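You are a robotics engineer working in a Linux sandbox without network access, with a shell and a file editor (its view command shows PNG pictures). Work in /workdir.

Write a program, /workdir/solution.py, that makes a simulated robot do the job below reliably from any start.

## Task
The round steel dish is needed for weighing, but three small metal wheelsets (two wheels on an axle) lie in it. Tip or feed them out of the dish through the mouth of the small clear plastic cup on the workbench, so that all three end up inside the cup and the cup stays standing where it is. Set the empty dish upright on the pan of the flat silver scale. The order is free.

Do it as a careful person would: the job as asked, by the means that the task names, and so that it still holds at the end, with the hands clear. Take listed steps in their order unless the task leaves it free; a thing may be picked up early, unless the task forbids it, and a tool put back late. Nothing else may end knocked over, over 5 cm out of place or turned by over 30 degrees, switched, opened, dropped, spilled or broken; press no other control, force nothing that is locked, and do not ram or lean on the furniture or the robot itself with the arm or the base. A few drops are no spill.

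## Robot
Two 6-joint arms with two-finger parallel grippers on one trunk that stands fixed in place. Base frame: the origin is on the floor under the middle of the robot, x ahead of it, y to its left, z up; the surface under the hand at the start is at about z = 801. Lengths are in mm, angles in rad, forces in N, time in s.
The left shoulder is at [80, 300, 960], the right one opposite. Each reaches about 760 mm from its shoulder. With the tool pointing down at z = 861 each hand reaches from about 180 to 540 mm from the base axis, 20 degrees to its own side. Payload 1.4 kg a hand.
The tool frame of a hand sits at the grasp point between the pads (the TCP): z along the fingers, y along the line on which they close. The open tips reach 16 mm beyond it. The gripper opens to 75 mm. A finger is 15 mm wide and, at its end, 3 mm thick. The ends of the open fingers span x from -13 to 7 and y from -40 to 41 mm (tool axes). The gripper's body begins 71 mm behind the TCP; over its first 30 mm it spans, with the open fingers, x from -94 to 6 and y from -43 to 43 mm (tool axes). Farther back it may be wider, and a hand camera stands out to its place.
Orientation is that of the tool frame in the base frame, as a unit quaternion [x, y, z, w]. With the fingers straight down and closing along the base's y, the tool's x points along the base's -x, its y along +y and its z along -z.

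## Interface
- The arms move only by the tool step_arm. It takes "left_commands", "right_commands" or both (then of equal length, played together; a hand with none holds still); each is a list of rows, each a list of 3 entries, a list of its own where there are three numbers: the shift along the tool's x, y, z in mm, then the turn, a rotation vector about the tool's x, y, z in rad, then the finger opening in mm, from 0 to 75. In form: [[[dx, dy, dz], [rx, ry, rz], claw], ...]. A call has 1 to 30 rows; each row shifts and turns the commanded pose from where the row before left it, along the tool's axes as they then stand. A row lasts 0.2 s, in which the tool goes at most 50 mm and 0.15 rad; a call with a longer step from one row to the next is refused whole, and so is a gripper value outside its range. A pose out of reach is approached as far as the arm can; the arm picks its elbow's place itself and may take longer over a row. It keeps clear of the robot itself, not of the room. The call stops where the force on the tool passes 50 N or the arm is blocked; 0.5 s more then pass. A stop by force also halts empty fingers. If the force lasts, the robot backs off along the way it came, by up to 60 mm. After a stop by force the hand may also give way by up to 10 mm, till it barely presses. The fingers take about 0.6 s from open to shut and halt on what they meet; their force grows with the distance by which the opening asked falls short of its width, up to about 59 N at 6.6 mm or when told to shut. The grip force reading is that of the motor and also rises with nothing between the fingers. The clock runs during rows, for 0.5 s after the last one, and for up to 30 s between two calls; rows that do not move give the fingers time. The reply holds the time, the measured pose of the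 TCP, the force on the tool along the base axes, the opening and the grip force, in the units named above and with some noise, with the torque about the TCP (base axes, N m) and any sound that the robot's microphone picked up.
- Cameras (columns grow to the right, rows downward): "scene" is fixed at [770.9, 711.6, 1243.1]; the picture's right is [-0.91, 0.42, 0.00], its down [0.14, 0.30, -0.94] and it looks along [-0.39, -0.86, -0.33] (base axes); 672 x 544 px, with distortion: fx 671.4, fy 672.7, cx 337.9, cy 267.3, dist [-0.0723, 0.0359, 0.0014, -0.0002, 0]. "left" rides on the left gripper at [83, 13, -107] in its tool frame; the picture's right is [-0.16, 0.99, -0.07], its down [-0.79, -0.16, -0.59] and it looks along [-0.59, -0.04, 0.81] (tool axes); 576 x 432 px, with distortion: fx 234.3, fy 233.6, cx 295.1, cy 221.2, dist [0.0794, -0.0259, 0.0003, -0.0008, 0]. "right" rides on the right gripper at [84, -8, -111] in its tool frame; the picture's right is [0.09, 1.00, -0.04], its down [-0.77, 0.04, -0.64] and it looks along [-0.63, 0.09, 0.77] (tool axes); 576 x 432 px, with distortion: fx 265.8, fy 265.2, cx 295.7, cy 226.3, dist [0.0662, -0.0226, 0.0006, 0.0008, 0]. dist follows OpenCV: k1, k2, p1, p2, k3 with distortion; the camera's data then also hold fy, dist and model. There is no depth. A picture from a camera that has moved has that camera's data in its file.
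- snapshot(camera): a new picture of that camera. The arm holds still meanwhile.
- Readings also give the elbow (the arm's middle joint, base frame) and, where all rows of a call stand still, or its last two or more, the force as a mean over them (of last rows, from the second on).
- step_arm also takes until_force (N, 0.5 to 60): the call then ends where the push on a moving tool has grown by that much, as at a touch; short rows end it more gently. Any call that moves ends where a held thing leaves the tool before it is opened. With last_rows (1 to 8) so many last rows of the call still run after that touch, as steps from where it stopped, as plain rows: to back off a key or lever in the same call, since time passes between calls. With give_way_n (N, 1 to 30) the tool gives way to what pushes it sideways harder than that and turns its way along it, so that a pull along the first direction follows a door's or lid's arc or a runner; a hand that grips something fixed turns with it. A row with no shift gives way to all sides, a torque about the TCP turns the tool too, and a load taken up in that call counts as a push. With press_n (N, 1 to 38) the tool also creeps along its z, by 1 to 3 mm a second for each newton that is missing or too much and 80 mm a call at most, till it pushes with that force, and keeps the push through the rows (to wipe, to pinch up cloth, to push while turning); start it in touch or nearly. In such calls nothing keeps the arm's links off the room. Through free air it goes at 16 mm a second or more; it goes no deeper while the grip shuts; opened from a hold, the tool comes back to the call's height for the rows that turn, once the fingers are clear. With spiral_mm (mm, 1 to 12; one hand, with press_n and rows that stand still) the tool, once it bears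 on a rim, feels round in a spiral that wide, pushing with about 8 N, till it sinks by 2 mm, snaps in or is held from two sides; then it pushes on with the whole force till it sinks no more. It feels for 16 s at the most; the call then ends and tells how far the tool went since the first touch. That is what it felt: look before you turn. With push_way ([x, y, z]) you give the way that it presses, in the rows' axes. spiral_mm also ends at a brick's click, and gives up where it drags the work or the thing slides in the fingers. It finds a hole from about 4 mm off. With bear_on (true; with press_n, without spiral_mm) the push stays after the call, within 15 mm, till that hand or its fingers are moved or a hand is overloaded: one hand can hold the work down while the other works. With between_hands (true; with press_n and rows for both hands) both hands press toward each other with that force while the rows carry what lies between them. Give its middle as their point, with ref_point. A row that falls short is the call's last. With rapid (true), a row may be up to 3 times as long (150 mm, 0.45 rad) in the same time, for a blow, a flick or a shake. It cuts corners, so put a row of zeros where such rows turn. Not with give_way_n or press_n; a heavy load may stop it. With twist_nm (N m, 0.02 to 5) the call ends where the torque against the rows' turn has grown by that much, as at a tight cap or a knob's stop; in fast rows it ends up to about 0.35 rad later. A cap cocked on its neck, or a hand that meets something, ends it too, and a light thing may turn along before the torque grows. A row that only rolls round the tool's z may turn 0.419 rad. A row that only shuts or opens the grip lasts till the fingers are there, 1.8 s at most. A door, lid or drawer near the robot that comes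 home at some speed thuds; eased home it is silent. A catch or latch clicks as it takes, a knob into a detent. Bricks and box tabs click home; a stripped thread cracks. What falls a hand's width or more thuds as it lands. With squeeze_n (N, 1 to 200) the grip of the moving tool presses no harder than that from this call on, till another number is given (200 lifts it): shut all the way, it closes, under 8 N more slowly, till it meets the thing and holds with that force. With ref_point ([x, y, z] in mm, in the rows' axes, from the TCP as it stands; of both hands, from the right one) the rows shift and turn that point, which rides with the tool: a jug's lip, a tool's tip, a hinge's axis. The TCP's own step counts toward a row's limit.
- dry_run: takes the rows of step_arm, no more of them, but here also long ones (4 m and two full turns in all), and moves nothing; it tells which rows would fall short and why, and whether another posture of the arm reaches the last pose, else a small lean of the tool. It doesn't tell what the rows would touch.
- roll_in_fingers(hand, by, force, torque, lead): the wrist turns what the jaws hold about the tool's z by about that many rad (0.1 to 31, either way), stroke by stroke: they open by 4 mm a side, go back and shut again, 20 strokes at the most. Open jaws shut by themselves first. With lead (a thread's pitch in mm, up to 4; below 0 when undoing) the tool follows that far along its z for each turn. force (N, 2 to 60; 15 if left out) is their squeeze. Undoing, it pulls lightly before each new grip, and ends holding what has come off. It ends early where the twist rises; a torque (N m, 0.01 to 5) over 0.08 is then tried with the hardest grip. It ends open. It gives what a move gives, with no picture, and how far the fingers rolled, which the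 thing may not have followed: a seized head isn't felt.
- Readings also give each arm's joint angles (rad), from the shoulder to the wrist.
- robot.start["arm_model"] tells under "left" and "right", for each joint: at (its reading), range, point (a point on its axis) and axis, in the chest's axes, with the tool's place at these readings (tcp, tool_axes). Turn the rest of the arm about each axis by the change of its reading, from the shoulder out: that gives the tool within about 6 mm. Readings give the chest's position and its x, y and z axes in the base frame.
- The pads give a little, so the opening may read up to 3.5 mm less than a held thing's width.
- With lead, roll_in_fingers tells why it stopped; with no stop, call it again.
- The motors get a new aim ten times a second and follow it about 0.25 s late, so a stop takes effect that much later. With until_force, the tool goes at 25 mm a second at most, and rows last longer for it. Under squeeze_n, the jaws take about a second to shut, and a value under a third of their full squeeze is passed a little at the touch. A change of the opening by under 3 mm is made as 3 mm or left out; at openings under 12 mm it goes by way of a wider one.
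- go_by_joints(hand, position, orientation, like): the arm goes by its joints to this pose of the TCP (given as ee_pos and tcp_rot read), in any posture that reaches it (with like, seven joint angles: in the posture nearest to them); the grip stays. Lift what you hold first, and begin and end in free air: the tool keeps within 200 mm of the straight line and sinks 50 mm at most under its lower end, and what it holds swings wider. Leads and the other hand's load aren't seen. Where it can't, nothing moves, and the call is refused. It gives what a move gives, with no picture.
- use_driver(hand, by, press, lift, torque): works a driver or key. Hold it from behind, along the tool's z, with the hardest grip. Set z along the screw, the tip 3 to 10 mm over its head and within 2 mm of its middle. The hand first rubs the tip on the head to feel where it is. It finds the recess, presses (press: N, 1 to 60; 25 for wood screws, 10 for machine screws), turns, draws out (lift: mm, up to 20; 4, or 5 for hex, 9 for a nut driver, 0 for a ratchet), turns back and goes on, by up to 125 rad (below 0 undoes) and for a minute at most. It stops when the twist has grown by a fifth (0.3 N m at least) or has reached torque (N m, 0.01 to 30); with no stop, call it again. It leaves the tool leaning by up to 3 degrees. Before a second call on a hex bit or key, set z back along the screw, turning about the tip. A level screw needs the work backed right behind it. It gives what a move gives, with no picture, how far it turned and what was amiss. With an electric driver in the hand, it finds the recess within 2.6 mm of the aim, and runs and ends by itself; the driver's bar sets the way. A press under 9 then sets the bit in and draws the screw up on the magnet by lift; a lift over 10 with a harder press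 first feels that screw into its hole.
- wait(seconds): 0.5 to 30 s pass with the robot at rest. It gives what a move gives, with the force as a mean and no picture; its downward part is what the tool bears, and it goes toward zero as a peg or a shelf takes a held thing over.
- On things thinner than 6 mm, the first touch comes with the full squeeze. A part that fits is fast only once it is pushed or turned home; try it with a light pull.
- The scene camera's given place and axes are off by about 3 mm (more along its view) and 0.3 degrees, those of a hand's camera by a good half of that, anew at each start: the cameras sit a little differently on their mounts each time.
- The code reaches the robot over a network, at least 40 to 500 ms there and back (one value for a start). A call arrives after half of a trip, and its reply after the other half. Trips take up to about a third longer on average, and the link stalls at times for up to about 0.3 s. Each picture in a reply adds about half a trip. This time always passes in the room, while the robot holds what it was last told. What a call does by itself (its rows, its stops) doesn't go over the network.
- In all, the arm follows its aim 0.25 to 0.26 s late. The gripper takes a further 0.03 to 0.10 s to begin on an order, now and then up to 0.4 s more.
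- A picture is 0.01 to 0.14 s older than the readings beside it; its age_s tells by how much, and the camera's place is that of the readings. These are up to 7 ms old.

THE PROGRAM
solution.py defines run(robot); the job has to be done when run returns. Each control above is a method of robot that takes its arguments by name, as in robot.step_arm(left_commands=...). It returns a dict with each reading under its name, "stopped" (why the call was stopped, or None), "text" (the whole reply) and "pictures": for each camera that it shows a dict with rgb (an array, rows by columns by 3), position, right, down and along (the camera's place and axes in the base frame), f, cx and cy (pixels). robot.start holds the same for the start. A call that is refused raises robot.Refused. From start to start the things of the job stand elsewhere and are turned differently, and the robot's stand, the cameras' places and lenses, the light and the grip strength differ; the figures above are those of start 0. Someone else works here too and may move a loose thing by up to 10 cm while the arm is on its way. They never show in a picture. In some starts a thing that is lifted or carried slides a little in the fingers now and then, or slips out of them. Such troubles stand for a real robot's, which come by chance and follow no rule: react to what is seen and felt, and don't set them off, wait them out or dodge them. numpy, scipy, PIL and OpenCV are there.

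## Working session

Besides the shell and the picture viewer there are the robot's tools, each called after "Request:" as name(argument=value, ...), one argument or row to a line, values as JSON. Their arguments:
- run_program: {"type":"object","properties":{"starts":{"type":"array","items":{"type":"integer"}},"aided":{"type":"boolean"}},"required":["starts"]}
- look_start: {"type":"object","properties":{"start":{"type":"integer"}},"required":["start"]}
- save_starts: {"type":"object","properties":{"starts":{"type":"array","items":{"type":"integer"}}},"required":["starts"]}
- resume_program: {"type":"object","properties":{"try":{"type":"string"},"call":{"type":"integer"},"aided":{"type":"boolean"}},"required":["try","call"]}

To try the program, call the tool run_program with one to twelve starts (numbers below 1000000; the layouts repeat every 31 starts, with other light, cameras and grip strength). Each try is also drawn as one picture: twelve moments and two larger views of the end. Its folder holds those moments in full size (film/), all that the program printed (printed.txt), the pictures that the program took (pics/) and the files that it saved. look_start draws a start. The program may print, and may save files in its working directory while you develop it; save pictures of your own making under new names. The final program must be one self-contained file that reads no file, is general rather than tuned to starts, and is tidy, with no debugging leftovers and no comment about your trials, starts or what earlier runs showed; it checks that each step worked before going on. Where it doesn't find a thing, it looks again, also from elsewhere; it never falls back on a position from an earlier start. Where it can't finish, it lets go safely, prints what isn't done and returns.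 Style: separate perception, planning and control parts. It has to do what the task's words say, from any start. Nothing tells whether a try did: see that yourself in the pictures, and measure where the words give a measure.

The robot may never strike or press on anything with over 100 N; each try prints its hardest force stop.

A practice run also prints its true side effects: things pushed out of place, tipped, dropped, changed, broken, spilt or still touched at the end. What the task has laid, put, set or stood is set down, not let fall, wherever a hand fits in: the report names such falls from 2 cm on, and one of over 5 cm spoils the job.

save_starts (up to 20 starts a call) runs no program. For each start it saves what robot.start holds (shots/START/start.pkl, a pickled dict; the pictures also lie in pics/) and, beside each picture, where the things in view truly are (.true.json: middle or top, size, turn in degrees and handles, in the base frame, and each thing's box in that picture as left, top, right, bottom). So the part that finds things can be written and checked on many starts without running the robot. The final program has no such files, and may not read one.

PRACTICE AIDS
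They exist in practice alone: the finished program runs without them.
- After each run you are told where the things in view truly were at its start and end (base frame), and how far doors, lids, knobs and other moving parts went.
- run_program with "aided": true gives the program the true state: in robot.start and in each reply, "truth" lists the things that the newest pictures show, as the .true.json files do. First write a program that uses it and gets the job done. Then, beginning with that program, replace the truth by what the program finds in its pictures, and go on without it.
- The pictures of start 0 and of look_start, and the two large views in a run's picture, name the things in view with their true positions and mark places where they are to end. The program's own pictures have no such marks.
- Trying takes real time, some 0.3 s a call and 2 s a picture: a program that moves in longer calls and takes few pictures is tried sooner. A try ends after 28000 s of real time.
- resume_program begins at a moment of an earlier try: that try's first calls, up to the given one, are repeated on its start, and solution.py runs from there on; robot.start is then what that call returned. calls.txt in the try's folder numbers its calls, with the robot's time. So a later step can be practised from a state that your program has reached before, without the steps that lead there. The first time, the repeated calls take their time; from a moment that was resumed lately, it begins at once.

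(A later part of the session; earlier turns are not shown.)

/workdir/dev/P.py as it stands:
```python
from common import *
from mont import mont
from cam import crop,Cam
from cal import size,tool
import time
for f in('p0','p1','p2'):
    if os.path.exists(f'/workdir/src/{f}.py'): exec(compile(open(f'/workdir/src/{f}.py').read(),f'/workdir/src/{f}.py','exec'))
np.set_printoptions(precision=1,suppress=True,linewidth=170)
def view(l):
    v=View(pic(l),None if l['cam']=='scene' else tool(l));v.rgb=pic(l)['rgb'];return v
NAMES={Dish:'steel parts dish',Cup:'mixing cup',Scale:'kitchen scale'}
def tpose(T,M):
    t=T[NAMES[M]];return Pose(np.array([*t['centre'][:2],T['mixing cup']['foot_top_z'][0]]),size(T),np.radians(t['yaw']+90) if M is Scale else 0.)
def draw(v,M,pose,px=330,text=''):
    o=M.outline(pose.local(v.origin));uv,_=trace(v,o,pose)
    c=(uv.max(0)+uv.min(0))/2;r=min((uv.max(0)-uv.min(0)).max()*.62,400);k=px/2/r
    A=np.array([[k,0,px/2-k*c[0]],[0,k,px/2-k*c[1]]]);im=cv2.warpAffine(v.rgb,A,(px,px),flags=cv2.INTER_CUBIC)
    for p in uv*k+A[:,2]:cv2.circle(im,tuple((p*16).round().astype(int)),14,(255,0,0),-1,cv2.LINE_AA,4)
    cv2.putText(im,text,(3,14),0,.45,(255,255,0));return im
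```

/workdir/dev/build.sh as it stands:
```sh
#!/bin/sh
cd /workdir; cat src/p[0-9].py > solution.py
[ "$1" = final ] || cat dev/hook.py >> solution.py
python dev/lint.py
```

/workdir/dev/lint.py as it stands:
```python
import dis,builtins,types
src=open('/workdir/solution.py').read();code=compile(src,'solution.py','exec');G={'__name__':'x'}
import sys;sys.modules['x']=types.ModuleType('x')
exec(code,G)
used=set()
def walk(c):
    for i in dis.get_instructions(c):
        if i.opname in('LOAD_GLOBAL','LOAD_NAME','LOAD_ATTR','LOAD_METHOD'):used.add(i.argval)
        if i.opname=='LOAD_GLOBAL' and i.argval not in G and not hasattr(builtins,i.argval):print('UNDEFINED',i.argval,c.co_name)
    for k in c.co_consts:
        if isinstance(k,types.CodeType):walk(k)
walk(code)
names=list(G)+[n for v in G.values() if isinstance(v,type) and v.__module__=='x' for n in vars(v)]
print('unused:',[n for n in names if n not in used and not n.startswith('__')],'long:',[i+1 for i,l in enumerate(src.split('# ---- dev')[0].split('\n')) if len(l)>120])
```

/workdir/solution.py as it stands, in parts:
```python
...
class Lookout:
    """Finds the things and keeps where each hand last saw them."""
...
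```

```bash
cd /workdir && cat src/p4.py src/p5.py
```

```text
# ======================================================================
# Control
# ======================================================================

SAFE_HEIGHT = 960.0     # fingertips here clear the job's things on any bench
FRICTION = np.array([0.001, 0.011, 0.009, 0.007, 0, 0])     # how far a turning joint trails its aim


class Arm:
    """Moves one hand by its fingertips. `aim` holds the commanded joints, which the soft arm trails."""

    def __init__(self, robot, side):
        self.robot, self.side, self.reply = robot, side, robot.start
        self.kin = Kinematics(robot.start, side)
        self.outward = 1 if side == "left" else -1
        self.aim, self.sag, self.opening = self.joints, np.zeros(6), 75.0
        self.parked = self.aim_known = self.loaded = False

    @property
    def axes(self):
        return Rotation.from_quat(self.reply[f"{self.side}_tcp_rot"]).as_matrix()

    @property
    def tip(self):
        return self.reply[f"{self.side}_ee_pos"] + self.axes @ TIP

    @property
    def joints(self):
        return self.kin.inverse(self.tip, self.axes, np.array(self.reply[f"{self.side}_joint angles"])[self.kin.used])

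    @property
    def gap(self):
        return self.reply[f"{self.side}_finger_gap"]

    @property
    def holding(self):
        return self.opening == 0 and self.gap > 1

    def view(self):
        picture = self.robot.snapshot(camera=self.side)["pictures"][self.side]
        return View(picture, (self.tip - self.axes @ TIP, self.axes, self.gap))

    def play(self, goal, step=30.0, opening=None, rest=0, **limits):
        """Turn the joints to a goal in rows of at most `step` mm. False if the arm was stopped."""
        self.opening = self.opening if opening is None else float(opening)
        goal = np.clip(goal, *self.kin.limits.T)
        rows = [[*row, self.opening] for row in self.kin.rows(self.aim, goal, step) + [[[0] * 3] * 2] * rest]
        self.aim, self.parked = goal, False
        for first in range(0, len(rows), 30):
            try:
                self.reply = self.robot.step_arm(**{f"{self.side}_commands": rows[first:first + 30]}, **limits)
                failed = self.reply["stopped"] or any("out of reach" in key for key in self.reply)
            except self.robot.Refused:
                failed = True
            if failed:
                self.sag = self.sag * self.holding
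                self.aim, self.aim_known = self.joints + self.sag, False
                return False
        return True

    def restate_aim(self):
        """Rows are relative, so at the start and after a stop the robot is told the pose outright."""
        tip, axes, _ = self.kin.forward(self.aim)
        with suppress(self.robot.Refused):
            self.reply = self.robot.go_by_joints(
                hand=self.side, position=(tip - axes @ TIP).tolist(),
                orientation=Rotation.from_matrix(axes).as_quat().tolist(), like=self.reply[f"{self.side}_joint angles"])
            self.aim_known = not self.reply["stopped"]

    def travel(self, tip, axes, step=30.0, opening=None):
        """Go to a pose through free air and come to rest."""
        if not self.aim_known:
            self.restate_aim()
        return self.play(self.kin.inverse(tip, axes), step, opening, rest=1 if opening is None else 2)

    def shift(self, way, **options):
        """Move the aim by a short way."""
        tip, axes, _ = self.kin.forward(self.aim)
        return self.play(self.kin.inverse(tip + way, axes, self.aim), **options)

    def nudge(self, tip, axes, step=10.0):
        """Go to a nearby pose, reckoning from where the hand is rather than from its aim."""
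        here = self.joints
        return self.turn_joints(self.kin.inverse(tip, axes, here) - here, step)

    def trim(self, miss):
        """Take out a small miss, level (x, y) or in space, without the sticky shoulder joint."""
        joints, change = [0, 3, 2][:len(miss)], np.zeros(6)
        change[joints] = np.linalg.pinv(self.kin.forward(self.joints)[2][:len(miss), joints], 0.05) @ miss
        return self.turn_joints(change, 10.0)

    def turn_joints(self, change, step):
        """Turn the joints by so much, each led by its friction and by its sag under a load."""
        here = self.joints
        way, lead = np.sign(change), self.aim - self.sag - here
        lead = np.where((abs(change) > 0.002) & (FRICTION > 0) & (way * lead < FRICTION), way * FRICTION, lead)
        went = self.play(here + change + lead + self.sag, step)
        if self.loaded:
            moved = self.joints - here
            self.sag = np.where(abs(moved) > 0.004, self.aim - self.joints - np.sign(moved) * FRICTION, self.sag)
        return went

    def settle(self, tip, axes, level=1.5, height=4.0):
        """Close in on a pose until the readings are within these bounds. False if they don't get near."""
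        for _ in range(5):
            miss = tip - self.tip
            if abs(miss[2]) < height:
                miss = miss[:2]
            if np.linalg.norm(miss) < level:
                break
            went = self.nudge(tip, axes) if np.linalg.norm(miss) > 8 else self.trim(miss)
            if not went or np.linalg.norm(self.kin.forward(self.aim - self.sag)[0] - self.tip) > 24:
                break
        return apart(tip, self.tip) < level + 3 and abs(tip[2] - self.tip[2]) < height + 3

    def touch_down(self, expected, leeway=12.0):
        """Sink in small steps until the hand no longer follows. False if nothing was met."""
        heights = [self.tip[2]]
        while heights[-1] > expected - leeway and len(heights) < 40:
            if not self.nudge(self.tip - 2.5 * UP, self.axes):
                return True
            heights.append(self.tip[2])
            patience = 2 if heights[-1] < expected + 2 else 4
            if len(heights) > patience and heights[-1 - patience] - heights[-1] < 0.8 * patience:
                return True
        return False

    def let_go(self, opening):
        """Take the strain out of the arm, open, and draw the fingers back."""
        self.loaded, self.sag = False, np.zeros(6)
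        self.play(self.joints, step=4)
        self.play(self.aim, opening=opening, rest=3)
        self.shift(12 * UP - 30 * self.axes[:, 2], step=10)

    def rise(self, height):
        if self.tip[2] < height - 3:
            self.shift((height + 7 - self.kin.forward(self.aim)[0][2]) * UP, step=15)

    def from_shoulder(self, radius, angle, height):
        return at_height(self.kin.points[0] + radius * heading(self.outward * angle), height)

    def park(self):
        if not self.parked:
            self.rise(min(self.tip[2] + 80, SAFE_HEIGHT))
            self.parked = self.travel(*viewpoint(self.kin, self.from_shoulder(230, 0.5, 980)))


class Lookout:
    """Finds the things and keeps where each hand last saw them."""

    def __init__(self, robot, arms):
        self.robot, self.arms = robot, arms
        self.bench = None       # a thing on the bench, for the bench's height and the common size
        self.overview = None    # the last wide picture that showed a thing
        self.latest = {}        # model -> pose, by any camera
        self.close = {}         # (arm, model) -> pose, in that arm's own readings

    def nearest_arm(self, *points):
        return min(self.arms, key=lambda arm: max(apart(point, arm.kin.points[0]) for point in points))

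    def take_turn(self, arm):
        """Get the other arm out of the way and this one above the things."""
        for other in self.arms:
            if other is not arm:
                other.park()
        arm.rise(self.clear_height(arm))

    def clear_height(self, arm):
        if self.bench is None:
            return SAFE_HEIGHT
        return self.close.get((arm, Cup), self.bench).place(UP * Cup.HEIGHT)[2] + 32

    def scene(self):
        return View(self.robot.snapshot(camera="scene")["pictures"]["scene"])

    def look_at(self, arm, point, height, roll=0.0):
        self.take_turn(arm)
        pose = plan_look(arm.kin, point, max(height, self.clear_height(arm)), roll, not arm.holding)
        arm.travel(*pose, opening=0 if arm.holding else 75)
        return arm.view()

    def overviews(self, first):
        """Pictures of the bench from ever more places."""
        yield self.scene()
        if not all(arm.parked for arm in self.arms):
            for arm in self.arms:
                arm.park()
            yield self.scene()
        for arm in sorted(self.arms, key=lambda a: a is not first):
            for radius, angle, roll in ((390, -0.3, 0), (430, -0.7, 0), (390, 0.1, 0), (480, -0.4, -1), (520, -0.8, 1)):
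                self.take_turn(arm)
                arm.travel(*viewpoint(arm.kin, arm.from_shoulder(radius, angle, SAFE_HEIGHT + 10), roll * arm.outward))
                yield arm.view()

    def sightings(self, arm, model):
        """Places where a thing may be: where it last was, then what further pictures show."""
        views = self.overviews(arm)
        if model in self.latest:
            yield self.guess(arm, model)
        elif self.overview:
            views = chain([self.overview], views)
        for view in views:
            if self.bench is None:
                pose = scan_all_sizes(view, model)
            else:
                pose = scan(view, model, self.bench, 9.0 if view.on_hand or model is Dish else 2.0)
            if pose.score > model.pass_mark:
                self.overview = view
                yield replace(pose, lean=(0.0, 0.0))

    def rough(self, model):
        """About where a thing stands."""
        for pose in self.sightings(self.arms[0], model):
            return self.latest.setdefault(model, pose)
        raise Stuck(f"the {model.name} was not found")

    def guess(self, arm, model):
        own, latest = self.close.get((arm, model)), self.latest[model]
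        return own if own and apart(own.foot, latest.foot) < 30 else replace(latest, lean=(0.0, 0.0))

    def note(self, arm, model, pose):
        self.close[arm, model] = self.latest[model] = pose
        return pose

    def find(self, arm, view, model, guess=None):
        """A thing's pose in a hand's picture: first close to the guess, then farther round it."""
        guess = guess or self.guess(arm, model)
        pose = locate(view, model, guess, 25)
        if pose.score < model.pass_mark + 0.12:
            pose = max(pose, locate(view, model, guess, 115), key=lambda p: p.score)
        return self.note(arm, model, pose) if convincing(model, pose, guess) else None

    def spot(self, model):
        """Look for a thing with the scene camera, round where it last was. False if it is not seen plainly."""
        guess = Pose(at_height(self.latest[model].foot, self.bench.foot[2]), self.bench.size)
        pose = locate(self.scene(), model, guess, 115, height=2.0)
        plain = pose.score > model.pass_mark + 0.07
        if plain:
            self.latest[model] = pose
        return plain

    def inspect(self, arm, model, roll=0.0):
        """Bring a hand over a thing and measure it from there."""
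        above = {Dish: 95, Cup: 90, Scale: 160}[model]
        for sighting in self.sightings(arm, model):
            guess = sighting
            for _ in range(3):
                view = self.look_at(arm, guess.place(UP * model.HEIGHT), guess.foot[2] + above, roll)
                pose = self.find(arm, view, model, guess)
                if pose is None:
                    break
                first, self.bench = self.bench is None, self.bench or sighting
                if apart(pose.foot, guess.foot) < 30 and not first:
                    return pose, view
                guess = pose
        raise Stuck(f"the {model.name} was not found")


class Feeder:
    """Takes the wheelsets one by one and lets them into the cup."""
    COUNT = 3

    def __init__(self, lookout):
        self.look = lookout
        self.fed = 0

    def empty_dish(self):
        """Feed what lies in the dish, until looks from three sides show nothing more."""
        look, blanks, misses = self.look, 0, 0
        while self.fed < self.COUNT and blanks < 3:
            if misses > 9:
                raise Stuck("a wheelset could not be taken out of the dish")
            arm = self.ready_arm(look.rough(Dish).foot)
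            dish, view = look.inspect(arm, Dish, roll=(0, 1.1, -1.1)[(blanks + misses // 2) % 3])
            found = wheelsets_in_dish(view, dish)
            blanks = 0 if found else blanks + 1
            if found and not self.feed(arm, found[misses % len(found)], found, self.in_dish):
                misses += 1

    def gather_strays(self, centre):
        """Search the bench for wheelsets that slipped out on the way, and feed them too."""
        look = self.look
        for spot in plan_search(centre):
            for attempt in range(5):
                if self.fed == self.COUNT:
                    return
                arm = self.ready_arm(spot)
                floor = look.guess(arm, Cup)
                floor = floor.at(at_height(spot, floor.foot[2]))
                found = self.on_bench(arm, look.look_at(arm, floor.foot, floor.foot[2] + 100), floor)
                if not found:
                    break
                self.feed(arm, found[attempt % len(found)], found, self.on_bench)

    def in_dish(self, arm, view, floor):
        dish = self.look.find(arm, view, Dish)
        return wheelsets_in_dish(view, dish) if dish else []

    def on_bench(self, arm, view, floor):
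        self.look.find(arm, view, Cup)
        return wheelsets_on_bench(view, floor, self.look.guess(arm, Cup), self.look.guess(arm, Scale))

    def ready_arm(self, place):
        """The arm that best reaches both a place and the cup, once it has seen the cup itself."""
        arm = self.look.nearest_arm(place, self.look.rough(Cup).foot)
        if (arm, Cup) not in self.look.close:
            self.look.inspect(arm, Cup)
        return arm

    def feed(self, arm, wheelset, found, survey):
        """One go at one wheelset. `survey` finds the wheelsets in a picture of the place where it lies."""
        pinch = self.line_up(arm, wheelset, found, survey)
        if pinch is None or not self.take(arm, pinch):
            return False
        try:
            released = self.release(arm, pinch.overhang)
        except Stuck:
            self.put_back(arm, pinch)
            raise
        self.fed += released
        return released

    def line_up(self, arm, wheelset, found, survey):
        """Hover over a wheelset and plan the pinch again from what the hand sees there."""
        look = self.look
        pinch = plan_pinch(arm.kin, wheelset, found, look.guess(arm, Dish), look.guess(arm, Cup))
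        if pinch is None or not arm.travel(pinch.tip + 42 * UP, pinch.axes, opening=55):
            return None
        found = survey(arm, arm.view(), wheelset.floor)
        again = min(found, key=lambda other: apart(other.centre, wheelset.centre), default=None)
        if again is None or apart(again.centre, wheelset.centre) > 15:
            return None
        return plan_pinch(arm.kin, again, found, look.guess(arm, Dish), look.guess(arm, Cup))

    def take(self, arm, pinch):
        """Stand the open fingers on the floor, see that the wheel is between them, pinch and lift."""
        arm.travel(pinch.tip + 42 * UP, pinch.axes, opening=WHEEL_OPENING)
        if arm.settle(pinch.tip + 20 * UP, pinch.axes, height=7):
            for attempt in range(3):
                arm.nudge(pinch.tip + 6 * UP, pinch.axes)
                arm.touch_down(pinch.tip[2])
                felt = pinch.wheelset.floor.foot[2] + arm.tip[2] - pinch.tip[2]
                seen = wheelset_between_fingers(arm.view(), pinch.wheelset, felt)
                if seen is None or attempt == 2 or apart(pinch.following(seen).tip, arm.tip) < 4.5:
                    break
                pinch = pinch.following(seen)
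                arm.shift(24 * UP, step=8)
                arm.settle(pinch.tip + 14 * UP, pinch.axes, height=7)
            arm.play(arm.kin.inverse(arm.tip - 6 * UP, arm.axes, arm.aim), opening=0, rest=6, squeeze_n=20)
            if arm.gap < 1.15 * Wheelset.RADIUS:     # nothing, or the dish's wall
                arm.let_go(WHEEL_OPENING)
        arm.rise(self.look.clear_height(arm))
        return arm.holding

    def release(self, arm, overhang):
        """Lower the held wheelset into the cup's mouth and open. False if it was lost before that."""
        look = self.look
        for _ in range(6):
            cup = look.guess(arm, Cup)
            tip, axes = plan_release(arm.kin, cup, overhang)
            look.take_turn(arm)
            arm.travel(tip + 40 * UP, axes, step=20)
            if not arm.holding:
                return False
            seen = look.find(arm, arm.view(), Cup)
            if seen is None:
                look.inspect(arm, Cup)
            elif apart(seen.foot, cup.foot) < 8 and self.enter_cup(arm, tip + seen.foot - cup.foot, axes, seen):
                held = arm.holding
                arm.play(arm.aim, opening=max(arm.gap + 6, 16), rest=3)
                arm.shift(25 * UP, step=8)
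                look.inspect(arm, Cup)
                return held
        raise Stuck("the hand could not be lined up with the cup")

    def enter_cup(self, arm, tip, axes, cup):
        """Go down into the mouth and see that the cup is still round the fingers."""
        if not (arm.settle(tip + 21 * UP, axes, 1.2, 9) and arm.settle(tip, axes, 2, 5)):
            return False
        seen = self.look.find(arm, arm.view(), Cup)
        return seen is not None and apart(seen.foot, cup.foot) < 8

    def put_back(self, arm, pinch):
        if arm.holding:
            self.look.take_turn(arm)
            arm.travel(at_height(pinch.tip, self.look.clear_height(arm)), pinch.axes)
            arm.settle(pinch.tip + 15 * UP, pinch.axes)
            arm.touch_down(pinch.tip[2])
            arm.let_go(WHEEL_OPENING)


class Carrier:
    """Takes the dish by its rim, carries it low and round the cup, and stands it on the pan."""
    OVER_GOAL = 25.0
    OVER_CUP = 22.0     # a cup that is out of sight may have been moved, so the dish then stays above it

    def __init__(self, lookout):
        self.look = lookout
        self.placed = False

    def weigh_dish(self):
        look = self.look
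        for attempt in range(9):
            arm = look.nearest_arm(look.rough(Scale).foot)
            scale, view = look.inspect(arm, Scale)
            pan = Scale.pan(scale)
            dish = apart(look.rough(Dish).foot, pan.foot) < 80 and look.find(arm, view, Dish)
            self.placed = bool(dish) and np.hypot(*view.relative(dish, pan)[:2]) < 12 + 2 * attempt
            if self.placed:
                return
            cup, dish = look.inspect(arm, Cup)[0], look.inspect(arm, Dish)[0]
            if not self.move_dish(arm, dish, cup, pan, onto_scale=True):
                self.bring_nearer(arm)
        raise Stuck("the dish could not be set on the pan")

    def bring_nearer(self, placer):
        """Have the other arm stand the dish farther along its way, within the placing arm's reach."""
        look = self.look
        bringer = next(arm for arm in look.arms if arm is not placer)
        cup, dish = look.inspect(bringer, Cup)[0], look.inspect(bringer, Dish)[0]
        stopover = plan_stopover(bringer.kin, placer.kin, dish, cup, look.guess(bringer, Scale))
        self.move_dish(bringer, dish, cup, stopover, onto_scale=False)

    def move_dish(self, arm, dish, cup, goal, onto_scale):
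        """One go at standing the dish at the goal. False if that is beyond this arm's reach."""
        hold = plan_carry(arm.kin, dish, cup, goal.foot)
        if hold is not None and self.grasp(arm, hold, dish):
            self.carry(arm, hold, goal, onto_scale)
        return hold is not None

    def grasp(self, arm, hold, dish):
        tip, axes = hold.hand(arm.kin, dish)
        arm.travel(tip - 30 * axes[:, 2] + 35 * UP, axes, opening=RIM_OPENING)
        for back in (34, 12):
            seen = self.look.find(arm, arm.view(), Dish)
            if seen is None or apart(seen.foot, dish.foot) > 25:
                return False
            tip, axes = hold.hand(arm.kin, seen)
            if not arm.settle(tip - back * axes[:, 2], axes, 3, 6):
                return False
        if arm.settle(tip, axes):
            arm.play(arm.aim, opening=0, rest=5, squeeze_n=200)
        return arm.holding

    def carry(self, arm, hold, goal, onto_scale):
        """Stage by stage, seeing anew each time how the dish sits in the fingers and where the things are."""
        look = self.look
        start, bench = look.guess(arm, Dish), look.guess(arm, Cup).foot[2]
        arm.loaded, deepest, cup_seen = True, 0.0, False
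        for stage in range(30):
            if not arm.holding:
                break
            view = arm.view()
            dish = held_dish(view, hold.dish(arm.tip, arm.axes, start.size))
            hold = Hold.seen(arm.kin, arm.tip, arm.axes, dish)
            view = view.without(Dish, dish)
            cup_seen = bool(look.find(arm, view, Cup)) or cup_seen or look.spot(Cup)
            if onto_scale and apart(dish.foot, goal.foot) < 130 and look.find(arm, view, Scale):
                goal = Scale.pan(look.guess(arm, Scale))
            cup, deepest = look.guess(arm, Cup), max(deepest, hold.depth(dish.size))
            if hold.depth(dish.size) < deepest / 2 and free_for_dish(dish.foot, cup, look.guess(arm, Scale)):
                break       # it is sliding out: set it down here and take it anew
            height = goal.foot[2] + self.OVER_GOAL if cup_seen else bench + Cup.HEIGHT * cup.size + self.OVER_CUP
            if apart(dish.foot, start.foot) < 25 and dish.foot[2] < height - 12 and stage < 10:
                foot = at_height(start.foot, dish.foot[2] + 14)
            elif apart(dish.foot, goal.foot) > 12:
                foot = at_height(route_round(dish.foot, goal.foot, cup)[:7][-1], height)
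            else:
                break
            arm.nudge(*hold.hand(arm.kin, goal.at(foot)), step=14)
        here = hold.dish(arm.tip, arm.axes, start.size).foot
        self.set_down(arm, hold, goal if apart(here, goal.foot) < 40 else goal.at(at_height(here, bench)))

    def set_down(self, arm, hold, place):
        if arm.holding:
            tip, axes = hold.hand(arm.kin, place)
            arm.settle(tip + 12 * UP, axes, 2.5, 6)
            arm.touch_down(tip[2] + 4, leeway=25)
        arm.let_go(RIM_OPENING)
        self.look.note(arm, Dish, place)


def run(robot):
    arms = [Arm(robot, "left"), Arm(robot, "right")]
    lookout = Lookout(robot, arms)
    feeder, carrier = Feeder(lookout), Carrier(lookout)
    try:
        for arm in arms:
            arm.park()
        lookout.inspect(arms[0], Dish)
        feeder.empty_dish()
        midway = (lookout.rough(Dish).foot + lookout.rough(Cup).foot) / 2
        carrier.weigh_dish()
        feeder.gather_strays(midway)
    except Stuck as trouble:
        print(f"Stopped: {trouble}.")
    for arm in arms:
        arm.park()
    if feeder.fed < feeder.COUNT:
        print(f"Not done: {feeder.COUNT - feeder.fed} of the wheelsets are not known to be in the cup.")
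    if not carrier.placed:
        print("Not done: the dish does not stand on the scale's pan.")
```

```bash
cd /workdir && ls runs | tail -15; ls runs/023_start2004 runs/023_start2004/pics | head -90; cat dev/show.py; cat dev/hook.py
```

```text
021_start146
022_start133
022_start153
023_start2001
023_start2002
023_start2003
023_start2004
023_start2005
023_start2006
023_start2007
023_start2008
023_start2009
023_start2010
023_start2011
023_start2012
runs/023_start2004:
calls.txt
dbg.txt
film
film.png
log.pkl
pics
printed.txt
solution.py

runs/023_start2004/pics:
000_left.json
000_left.png
000_right.json
000_right.png
000_scene.json
000_scene.png
009_scene.json
009_scene.png
012_left.json
012_left.png
014_left.json
014_left.png
017_left.json
017_left.png
019_left.json
019_left.png
022_left.json
022_left.png
034_left.json
034_left.png
039_left.json
039_left.png
045_left.json
045_left.png
051_left.json
051_left.png
054_left.json
054_left.png
056_left.json
056_left.png
066_left.json
066_left.png
071_left.json
071_left.png
080_left.json
080_left.png
086_left.json
086_left.png
090_left.json
090_left.png
092_left.json
092_left.png
102_left.json
102_left.png
107_left.json
107_left.png
111_left.json
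111_left.png
117_left.json
117_left.png
123_right.json
123_right.png
125_right.json
125_right.png
127_right.json
127_right.png
133_left.json
133_left.png
135_left.json
135_left.png
137_left.json
137_left.png
140_left.json
140_left.png
145_left.json
145_left.png
146_scene.json
146_scene.png
148_left.json
148_left.png
150_left.json
150_left.png
152_left.json
152_left.png
155_left.json
155_left.png
169_right.json
169_right.png
171_right.json
from P import *
import sys
def load(run):
    L=pickle.load(open(glob.glob(f'/workdir/runs/*{run}/log.pkl')[-1],'rb'))
    for l in L: pic(l)['rgb']=cv2.imdecode(pic(l)['rgb'],1)
    return L
MODELS={m.name:m for m in(Dish,Cup,Scale)}
def over(l,i=''):
    v=view(l);im=v.rgb.copy()
    for n,p in l.get('fits',[]):
        if p:
            p=Pose(**p);uv,_=trace(v,MODELS[n].outline(p.local(v.origin)),p)
            for q in uv[:60 if n=='cup' else None:2]:cv2.circle(im,tuple((q*16).round().astype(int)),10,(255,0,0),-1,cv2.LINE_AA,4)
    cv2.putText(im,f"{i} {l['tag']}",(3,16),0,.55,(255,255,0));return im
if __name__=='__main__':
    A=[]
    for a in sys.argv[1:]:
        if 'start' in a:L=load(a)
        else:A.append(over(L[int(a)],a))
    mont(A,'/tmp/a.png',min(3,len(A)),.9)


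# ---- dev hooks ----
import pickle, time, sys, traceback
np.set_printoptions(precision=1, suppress=True, linewidth=200)
LOG = []
CALLS = [0]
def dbg(*a):
    with open('dbg.txt', 'a') as f: print(*a, file=f)
def who():
    return '<'.join(f.name for f in traceback.extract_stack()[::-1][2:5] if f.name not in ('run', '_run', 'w'))
def hook(owner, name, after):
    old = getattr(owner, name) if owner else globals()[name]
    def w(*a, **k):
        r = old(*a, **k); after(r, *a, **k); return r
    setattr(owner, name, w) if owner else globals().__setitem__(name, w)
def fp(p): return None if p is None else f'{p.foot} s{p.size:.3f} yaw{np.degrees(p.yaw):.0f} lean{np.degrees(p.lean)} sc{p.score:.2f}'
hook(Arm, 'play', lambda r, s, *a, **k: dbg('  ', s.side[0], f'c{CALLS[0]}', f"t{s.reply['clock']:.0f}", who(), s.tip, 'err', s.tip - s.kin.forward(s.aim)[0], 'tilt%.0f' % np.degrees(np.arccos(min(-s.axes[2, 2], 1))), 'F', np.round(s.reply[s.side + '_contact_force']), 'gap', s.gap, '' if r else 'STOP ' + str(s.reply['stopped']) + str([v for k, v in s.reply.items() if 'out of reach' in k]), *[f'SOUND {v}' for k, v in s.reply.items() if ('sound' in k or 'heard' in k) and v]))
hook(Lookout, 'find', lambda r, s, arm, view, model, *a, **k: (dbg('find', model.name, fp(r)), LOG[-1].setdefault('fits', []).append((model.name, r and r.__dict__))))
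hook(None, 'locate', lambda r, v, m, *a, **k: v.on_hand or dbg('watch', m.name, fp(r) if r.score > .55 else f'None {r.score:.2f}'))
hook(None, 'scan_all_sizes', lambda r, *a: dbg('scan_all', fp(r)))
hook(None, 'scan', lambda r, v, m, *a: len(a) > 1 and dbg('scan', m.name, fp(r)))
hook(None, 'find_wheelsets', lambda r, v, fl, reach, *a: (dbg('wheelsets', *[f'{w.centre[:2]} y{np.degrees(w.yaw):.0f} {w.score * 1000:.0f};' for w in r[:4]]), LOG[-1].setdefault('floors', []).append((fl.__dict__, reach))))
hook(None, 'plan_carry', lambda r, *a: 'stopover' in who() or dbg('plan_carry', r and r.offset))
hook(Hold, 'seen', lambda r, kin, tip, axes, d: (dbg('held', fp(d), 'off', r.offset), LOG[-1].setdefault('fits', []).append(('dish', d.__dict__))))
hook(None, 'plan_pinch', lambda r, *a: dbg('pinch', r and r.tip, r and r.axes[:, 2] * 57, r and (r.wheelset.centre - r.tip) @ r.axes))
hook(None, 'wheelset_between_fingers', lambda r, v, w, h: dbg('between dz %.1f' % (h - w.floor.foot[2]), r and (r.centre - v.pivot) @ rot(UP * np.arctan2(*(v.pivot - v.origin)[1::-1])), r and (r.centre - w.centre)[:2], r and round(r.score * 1000)))
hook(Feeder, 'take', lambda r, s, arm, p: dbg('took', r, arm.gap))
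class Spy:
    def __init__(s, r): s.r = r; s.start = r.start; s.Refused = r.Refused; s.last = r.start
    def step_arm(s, **k):
        CALLS[0] += 1; s.last = s.r.step_arm(**k); return s.last
    def go_by_joints(s, **k):
        CALLS[0] += 1; dbg('anchor'); s.last = s.r.go_by_joints(**k); return s.last
    def wait(s, **k):
        CALLS[0] += 1; s.last = s.r.wait(**k); return s.last
    def snapshot(s, camera):
        CALLS[0] += 1; r = s.r.snapshot(camera=camera)
        p = dict(r['pictures'][camera]); p['rgb'] = cv2.imencode('.png', p['rgb'])[1]
        LOG.append(dict(cam=camera, tag=who(), call=CALLS[0], pictures={camera: p}, truth=r.get('truth', []), read={k: v for k, v in s.last.items() if k not in ('truth', 'pictures', 'arm_model')}))
        short = {'spare wheelset': 'w', 'mixing cup': 'cup', 'steel parts dish': 'dish', 'kitchen scale': 'scale'}
        dbg('PIC', len(LOG) - 1, camera, f'c{CALLS[0]}', who(), *[short[t['name']] + str([int(x) for x in t['centre']]).replace(' ', '') + (f"^{t['tilt']}" if t['tilt'] else '') for t in r.get('truth', []) if t['name'] in short])
        return r
_run = run
def run(robot):
    t = time.process_time()
    try: _run(Spy(robot))
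    except Exception: dbg(traceback.format_exc()); raise
    finally: pickle.dump(LOG, open('log.pkl', 'wb')); dbg('cpu', time.process_time() - t)
```

```bash
cd /workdir && grep -n "PIC" runs/023_start2004/dbg.txt | cut -c1-90 | sed -n '18,45p'; python -c "
import cv2,numpy as np
a=[cv2.imread(f'runs/023_start2004/pics/{n}.png') for n in ('117_left','125_right')]
cv2.imwrite('/tmp/a.png',np.hstack([cv2.resize(x[20:260,170:420],None,fx=2.6,fy=2.6,interpolation=cv2.INTER_CUBIC) for x in a]))"
```

```text
106:PIC 17 left c74 view<line_up<feed
117:PIC 18 left c82 view<take
124:PIC 19 left c86 view<release<feed
129:PIC 20 left c90 view<enter_cup<release
135:PIC 21 left c95 view<look_at<inspect
141:PIC 22 right c99 view<look_at<inspect
144:PIC 23 right c101 view<look_at<inspect
147:PIC 24 right c103 view<look_at<inspect
153:PIC 25 left c107 view<look_at<inspect
156:PIC 26 left c109 view<look_at<inspect
160:PIC 27 left c111 view<grasp<move_dish
163:PIC 28 left c113 view<grasp<move_dish
169:PIC 29 left c118 view<carry<move_dish
172:PIC 30 scene c119 scene<spot<carry
175:PIC 31 left c121 view<carry<move_dish
179:PIC 32 left c123 view<carry<move_dish
183:PIC 33 left c125 view<carry<move_dish
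187:PIC 34 left c127 view<carry<move_dish
201:PIC 35 right c139 view<look_at<inspect
204:PIC 36 right c141 view<look_at<inspect
207:PIC 37 right c143 view<look_at<inspect
211:PIC 38 right c145 view<grasp<move_dish
214:PIC 39 right c147 view<grasp<move_dish
219:PIC 40 right c151 view<carry<move_dish
223:PIC 41 right c153 view<carry<move_dish
227:PIC 42 right c155 view<carry<move_dish
231:PIC 43 right c157 view<carry<move_dish
235:PIC 44 right c159 view<carry<move_dish
```

View /tmp/a.png

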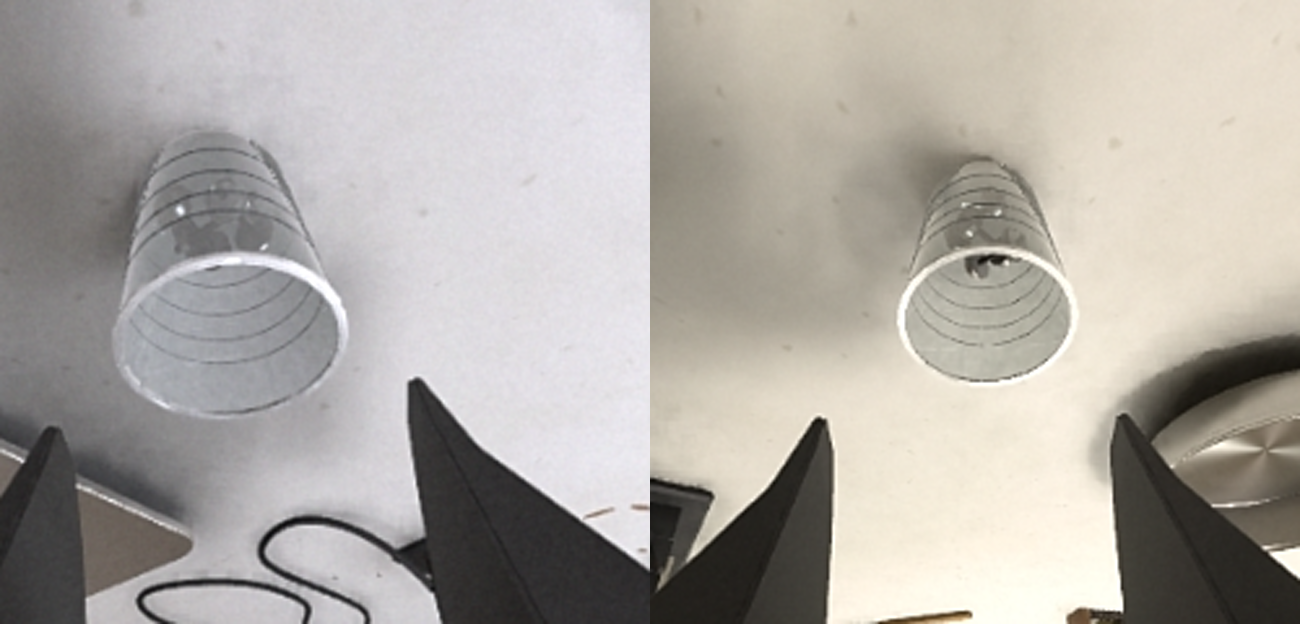

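```bash
cd /workdir && cat > dev/high.py <<'EOF'

# ---- force the high carry ----
_find = Lookout.find
def find(s, arm, view, model, guess=None):
    if model is Cup and any(f.name == 'carry' for f in traceback.extract_stack()): return None
    return _find(s, arm, view, model, guess)
Lookout.find = find
Lookout.spot = lambda s, m: False
EOF
dev/build.sh && cat dev/high.py >> solution.py && tail -12 solution.py
```

```text
unused: ['sys'] long: []
    t = time.process_time()
    try: _run(Spy(robot))
    except Exception: dbg(traceback.format_exc()); raise
    finally: pickle.dump(LOG, open('log.pkl', 'wb')); dbg('cpu', time.process_time() - t)

# ---- force the high carry ----
_find = Lookout.find
def find(s, arm, view, model, guess=None):
    if model is Cup and any(f.name == 'carry' for f in traceback.extract_stack()): return None
    return _find(s, arm, view, model, guess)
Lookout.find = find
Lookout.spot = lambda s, m: False
```

Request:
run_program(
  starts=[156,160,166,175],
  aided=true,
)

```text
start 156: the program ran to its end; ended at 267 s after 198 calls; force stops 0; side effects: none; picture: runs/024_start156/film.png
truly, at the start (base frame, mm): spare wheelset middle [536.0, 286.0, 854.0], turned -106.0 degrees; mixing cup middle [399.0, 118.0, 860.0], turned 141.0 degrees; spare wheelset middle [520.0, 229.0, 854.0], turned -106.0 degrees; spare wheelset middle [487.0, 269.0, 854.0], turned -106.0 degrees; steel parts dish middle [513.0, 262.0, 855.0], turned -106.0 degrees; kitchen scale pan top [507.0, -170.0, 852.0], turned -91.0 degrees; kitchen scale tare button middle [395.0, -225.0, 853.0], slid to -0.0 (shut 0.0, open 2.0); kitchen scale middle [488.0, -169.0, 843.0], turned -91.0 degrees; soldering iron cord middle [731.0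, -178.0, 838.0]
truly, at the end (base frame, mm): mixing cup middle [400.0, 118.0, 860.0], turned 141.0 degrees; spare wheelset middle [397.0, 110.0, 843.0], turned 80.0 degrees; spare wheelset middle [393.0, 114.0, 845.0], turned -152.0 degrees; steel parts dish middle [515.0, -173.0, 875.0], turned -146.0 degrees; kitchen scale pan top [507.0, -170.0, 852.0], turned -91.0 degrees; kitchen scale tare button middle [395.0, -225.0, 853.0], slid to -0.0 (shut 0.0, open 2.0); kitchen scale middle [488.0, -169.0, 843.0], turned -91.0 degrees
truly, parts that move: kitchen scale tare button slides from 0 (shut) to 2 (open) mm: -0 at the start, -0 to -0 on the way, -0 at the end; rear truck turns from 0 (shut) to 4 (open) degrees: 0 at the start, 0 to 0 on the way, 0 at the end; motor flywheel turns from 0 (shut) to 360 (open) degrees: 0 at the start, 0 to 0 on the way, 0 at the end; wire harness turns from -100 (shut) to 0 (open) degrees: -0 at the start, -0 to -0 on the way, -0 at the end; top pedestal drawer slides from 0 (shut) to 483 (open) mm: 0 at the start, 0 to 0 on the way, 0 at the end; harness socket turns from -25 (shut) to 90 (open) degrees: -25 at the start, -25 to -25 on the way, -25 at the end; orange motor lead turns from 0 (shut) to 40 (open) degrees: 0 at the start, 0 to 0 on the way, 0 at the end; rear coupler turns from 0 (shut) to 18 (open) degrees: -0 at the start, -0 to -0 on the way, -0 at the end

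start 160: the program ran to its end; ended at 289 s after 197 calls; force stops 0; side effects: none; picture: runs/024_start160/film.png
truly, at the start (base frame, mm): spare wheelset middle [563.0, 201.0, 840.0], turned -86.0 degrees; mixing cup middle [426.0, 66.0, 846.0], turned 76.0 degrees; spare wheelset middle [568.0, 142.0, 840.0], turned -86.0 degrees; spare wheelset middle [523.0, 169.0, 840.0], turned -86.0 degrees; steel parts dish middle [550.0, 171.0, 841.0], turned -86.0 degrees; kitchen scale pan top [538.0, -270.0, 838.0], turned -93.0 degrees; kitchen scale tare button middle [427.0, -323.0, 839.0], slid to -0.0 (shut 0.0, open 2.0); kitchen scale middle [520.0, -270.0, 829.0], turned -93.0 degrees; soldering iron cord middle [777.0, -234.0, 824.0]; steel probe middle [780.0, 388.0, 822.0], turned -103.0 degrees
truly, at the end (base frame, mm): spare wheelset middle [424.0, 58.0, 829.0], turned -103.0 degrees; mixing cup middle [425.0, 67.0, 846.0], turned 76.0 degrees; spare wheelset middle [415.0, 65.0, 834.0], turned -140.0 degrees; steel parts dish middle [539.0, -273.0, 860.0], turned -128.0 degrees; kitchen scale pan top [538.0, -270.0, 838.0], turned -93.0 degrees; kitchen scale tare button middle [427.0, -323.0, 839.0], slid to -0.0 (shut 0.0, open 2.0); kitchen scale middle [520.0, -270.0, 829.0], turned -93.0 degrees
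truly, parts that move: kitchen scale tare button slides from 0 (shut) to 2 (open) mm: -0 at the start, -0 to -0 on the way, -0 at the end; rear truck turns from 0 (shut) to 4 (open) degrees: 0 at the start, 0 to 0 on the way, 0 at the end; motor flywheel turns from 0 (shut) to 360 (open) degrees: 0 at the start, 0 to 0 on the way, 0 at the end; rear coupler turns from 0 (shut) to 18 (open) degrees: 0 at the start, 0 to 0 on the way, 0 at the end; wire harness turns from -100 (shut) to 0 (open) degrees: -0 at the start, -0 to -0 on the way, -0 at the end; second stand right roller turns from 0 (shut) to 360 (open) degrees: 0.1 at the start, 0.1 to 0.1 on the way, 0.1 at the end; top pedestal drawer slides from 0 (shut) to 478 (open) mm: 0 at the start, 0 to 0 on the way, 0 at the end

start 166: the program ran to its end; ended at 252 s after 194 calls; force stops 0; side effects: none; picture: runs/024_start166/film.png
truly, at the start (base frame, mm): spare wheelset middle [493.0, 264.0, 835.0], turned -93.0 degrees; mixing cup middle [480.0, 105.0, 841.0], turned 63.0 degrees; spare wheelset middle [490.0, 206.0, 835.0], turned -93.0 degrees; spare wheelset middle [450.0, 237.0, 835.0], turned -93.0 degrees; steel parts dish middle [476.0, 235.0, 836.0], turned -93.0 degrees; kitchen scale pan top [510.0, -171.0, 833.0], turned -89.0 degrees; kitchen scale tare button middle [404.0, -231.0, 834.0], slid to -0.0 (shut 0.0, open 2.0); kitchen scale middle [492.0, -172.0, 824.0], turned -89.0 degrees; steel probe middle [605.0, 524.0, 817.0], turned -105.0 degrees; rear truck middle [746.0, 507.0, 842.0], turned to 0.0 degrees (shut 0.0, open 4.0); soldering iron cord middle [776.0, -140.0, 819.0]; sound decoder middle [721.0, 573.0, 876.0], turned -70.0 degrees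; motor flywheel middle [720.0, 575.0, 860.0], turned to 0.0 degrees (shut 0.0, open 360.0); locomotive chassis middle [722.0, 570.0, 856.0], turned -70.0 degrees; wire harness middle [707.0, 616.0, 893.0], turned to -0.0 degrees (shut -100.0, open 0.0); front truck trailing wheelset middle [703.0, 620.0, 836.0], turned to -0.0 degrees (shut 0.0, open 360.0)
truly, at the end (base frame, mm): spare wheelset middle [488.0, 109.0, 824.0], turned 20.0 degrees; mixing cup middle [481.0, 105.0, 841.0], turned 63.0 degrees; spare wheelset middle [474.0, 101.0, 824.0], turned 35.0 degrees; steel parts dish middle [520.0, -174.0, 855.0], turned -144.0 degrees; kitchen scale pan top [510.0, -171.0, 833.0], turned -89.0 degrees; kitchen scale tare button middle [404.0, -231.0, 834.0], slid to -0.0 (shut 0.0, open 2.0); kitchen scale middle [492.0, -172.0, 824.0], turned -89.0 degrees; steel probe middle [605.0, 524.0, 817.0], turned -105.0 degrees
truly, parts that move: kitchen scale tare button slides from 0 (shut) to 2 (open) mm: -0 at the start, -0 to -0 on the way, -0 at the end; rear truck turns from 0 (shut) to 4 (open) degrees: 0 at the start, 0 to 0 on the way, 0 at the end; motor flywheel turns from 0 (shut) to 360 (open) degrees: 0 at the start, 0 to 0 on the way, 0 at the end; wire harness turns from -100 (shut) to 0 (open) degrees: -0 at the start, -0 to -0 on the way, -0 at the end; front truck trailing wheelset turns from 0 (shut) to 360 (open) degrees: -0 at the start, -0 to -0 on the way, -0 at the end; harness socket turns from -25 (shut) to 90 (open) degrees: -25 at the start, -25 to -25 on the way, -25 at the end; rear coupler turns from 0 (shut) to 18 (open) degrees: 0 at the start, 0 to 0 on the way, 0 at the end; top pedestal drawer slides from 0 (shut) to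 473 (open) mm: 0 at the start, 0 to 0 on the way, 0 at the end

start 175: the program ran to its end; ended at 279 s after 205 calls; force stops 0; side effects: none; picture: runs/024_start175/film.png
truly, at the start (base frame, mm): spare wheelset middle [524.0, 213.0, 865.0], turned -73.0 degrees; mixing cup middle [482.0, -29.0, 871.0], turned -176.0 degrees; spare wheelset middle [541.0, 156.0, 865.0], turned -73.0 degrees; spare wheelset middle [492.0, 172.0, 865.0], turned -73.0 degrees; steel parts dish middle [517.0, 180.0, 866.0], turned -73.0 degrees; kitchen scale pan top [493.0, -244.0, 863.0], turned -100.0 degrees; kitchen scale tare button middle [372.0, -281.0, 864.0], slid to -0.0 (shut 0.0, open 2.0); kitchen scale middle [474.0, -240.0, 854.0], turned -100.0 degrees; soldering iron cord middle [754.0, -248.0, 848.0]; steel probe middle [729.0, 503.0, 847.0], turned -87.0 degrees; soldering iron middle [817.0, -117.0, 884.0], turned -1.0 degrees; locomotive chassis middle [803.0, 482.0, 887.0], turned -77.0 degrees
truly, at the end (base frame, mm): spare wheelset middle [484.0, -22.0, 854.0], turned -96.0 degrees; mixing cup middle [483.0, -31.0, 871.0], turned -176.0 degrees; spare wheelset middle [478.0, -30.0, 854.0], turned -86.0 degrees; spare wheelset middle [485.0, -42.0, 860.0], turned -117.0 degrees; steel parts dish middle [503.0, -247.0, 886.0], turned -118.0 degrees; kitchen scale pan top [493.0, -244.0, 863.0], turned -100.0 degrees; kitchen scale tare button middle [372.0, -281.0, 864.0], slid to -0.0 (shut 0.0, open 2.0); kitchen scale middle [474.0, -240.0, 854.0], turned -100.0 degrees
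truly, parts that move: kitchen scale tare button slides from 0 (shut) to 2 (open) mm: -0 at the start, -0 to -0 on the way, -0 at the end; rear coupler turns from 0 (shut) to 18 (open) degrees: -0 at the start, -0 to -0 on the way, -0 at the end; rear truck turns from 0 (shut) to 4 (open) degrees: 0 at the start, 0 to 0 on the way, 0 at the end; motor flywheel turns from 0 (shut) to 360 (open) degrees: 0 at the start, 0 to 0 on the way, 0 at the end; orange motor lead turns from 0 (shut) to 40 (open) degrees: 0 at the start, 0 to 0 on the way, 0 at the end; top pedestal drawer slides from 0 (shut) to 487 (open) mm: 0 at the start, 0 to 0 on the way, 0 at the end; wire harness turns from -100 (shut) to 0 (open) degrees: -0 at the start, -0 to -0 on the way, -0 at the end; harness socket turns from -25 (shut) to 90 (open) degrees: -25 at the start, -25 to -25 on the way, -25 at the end
```

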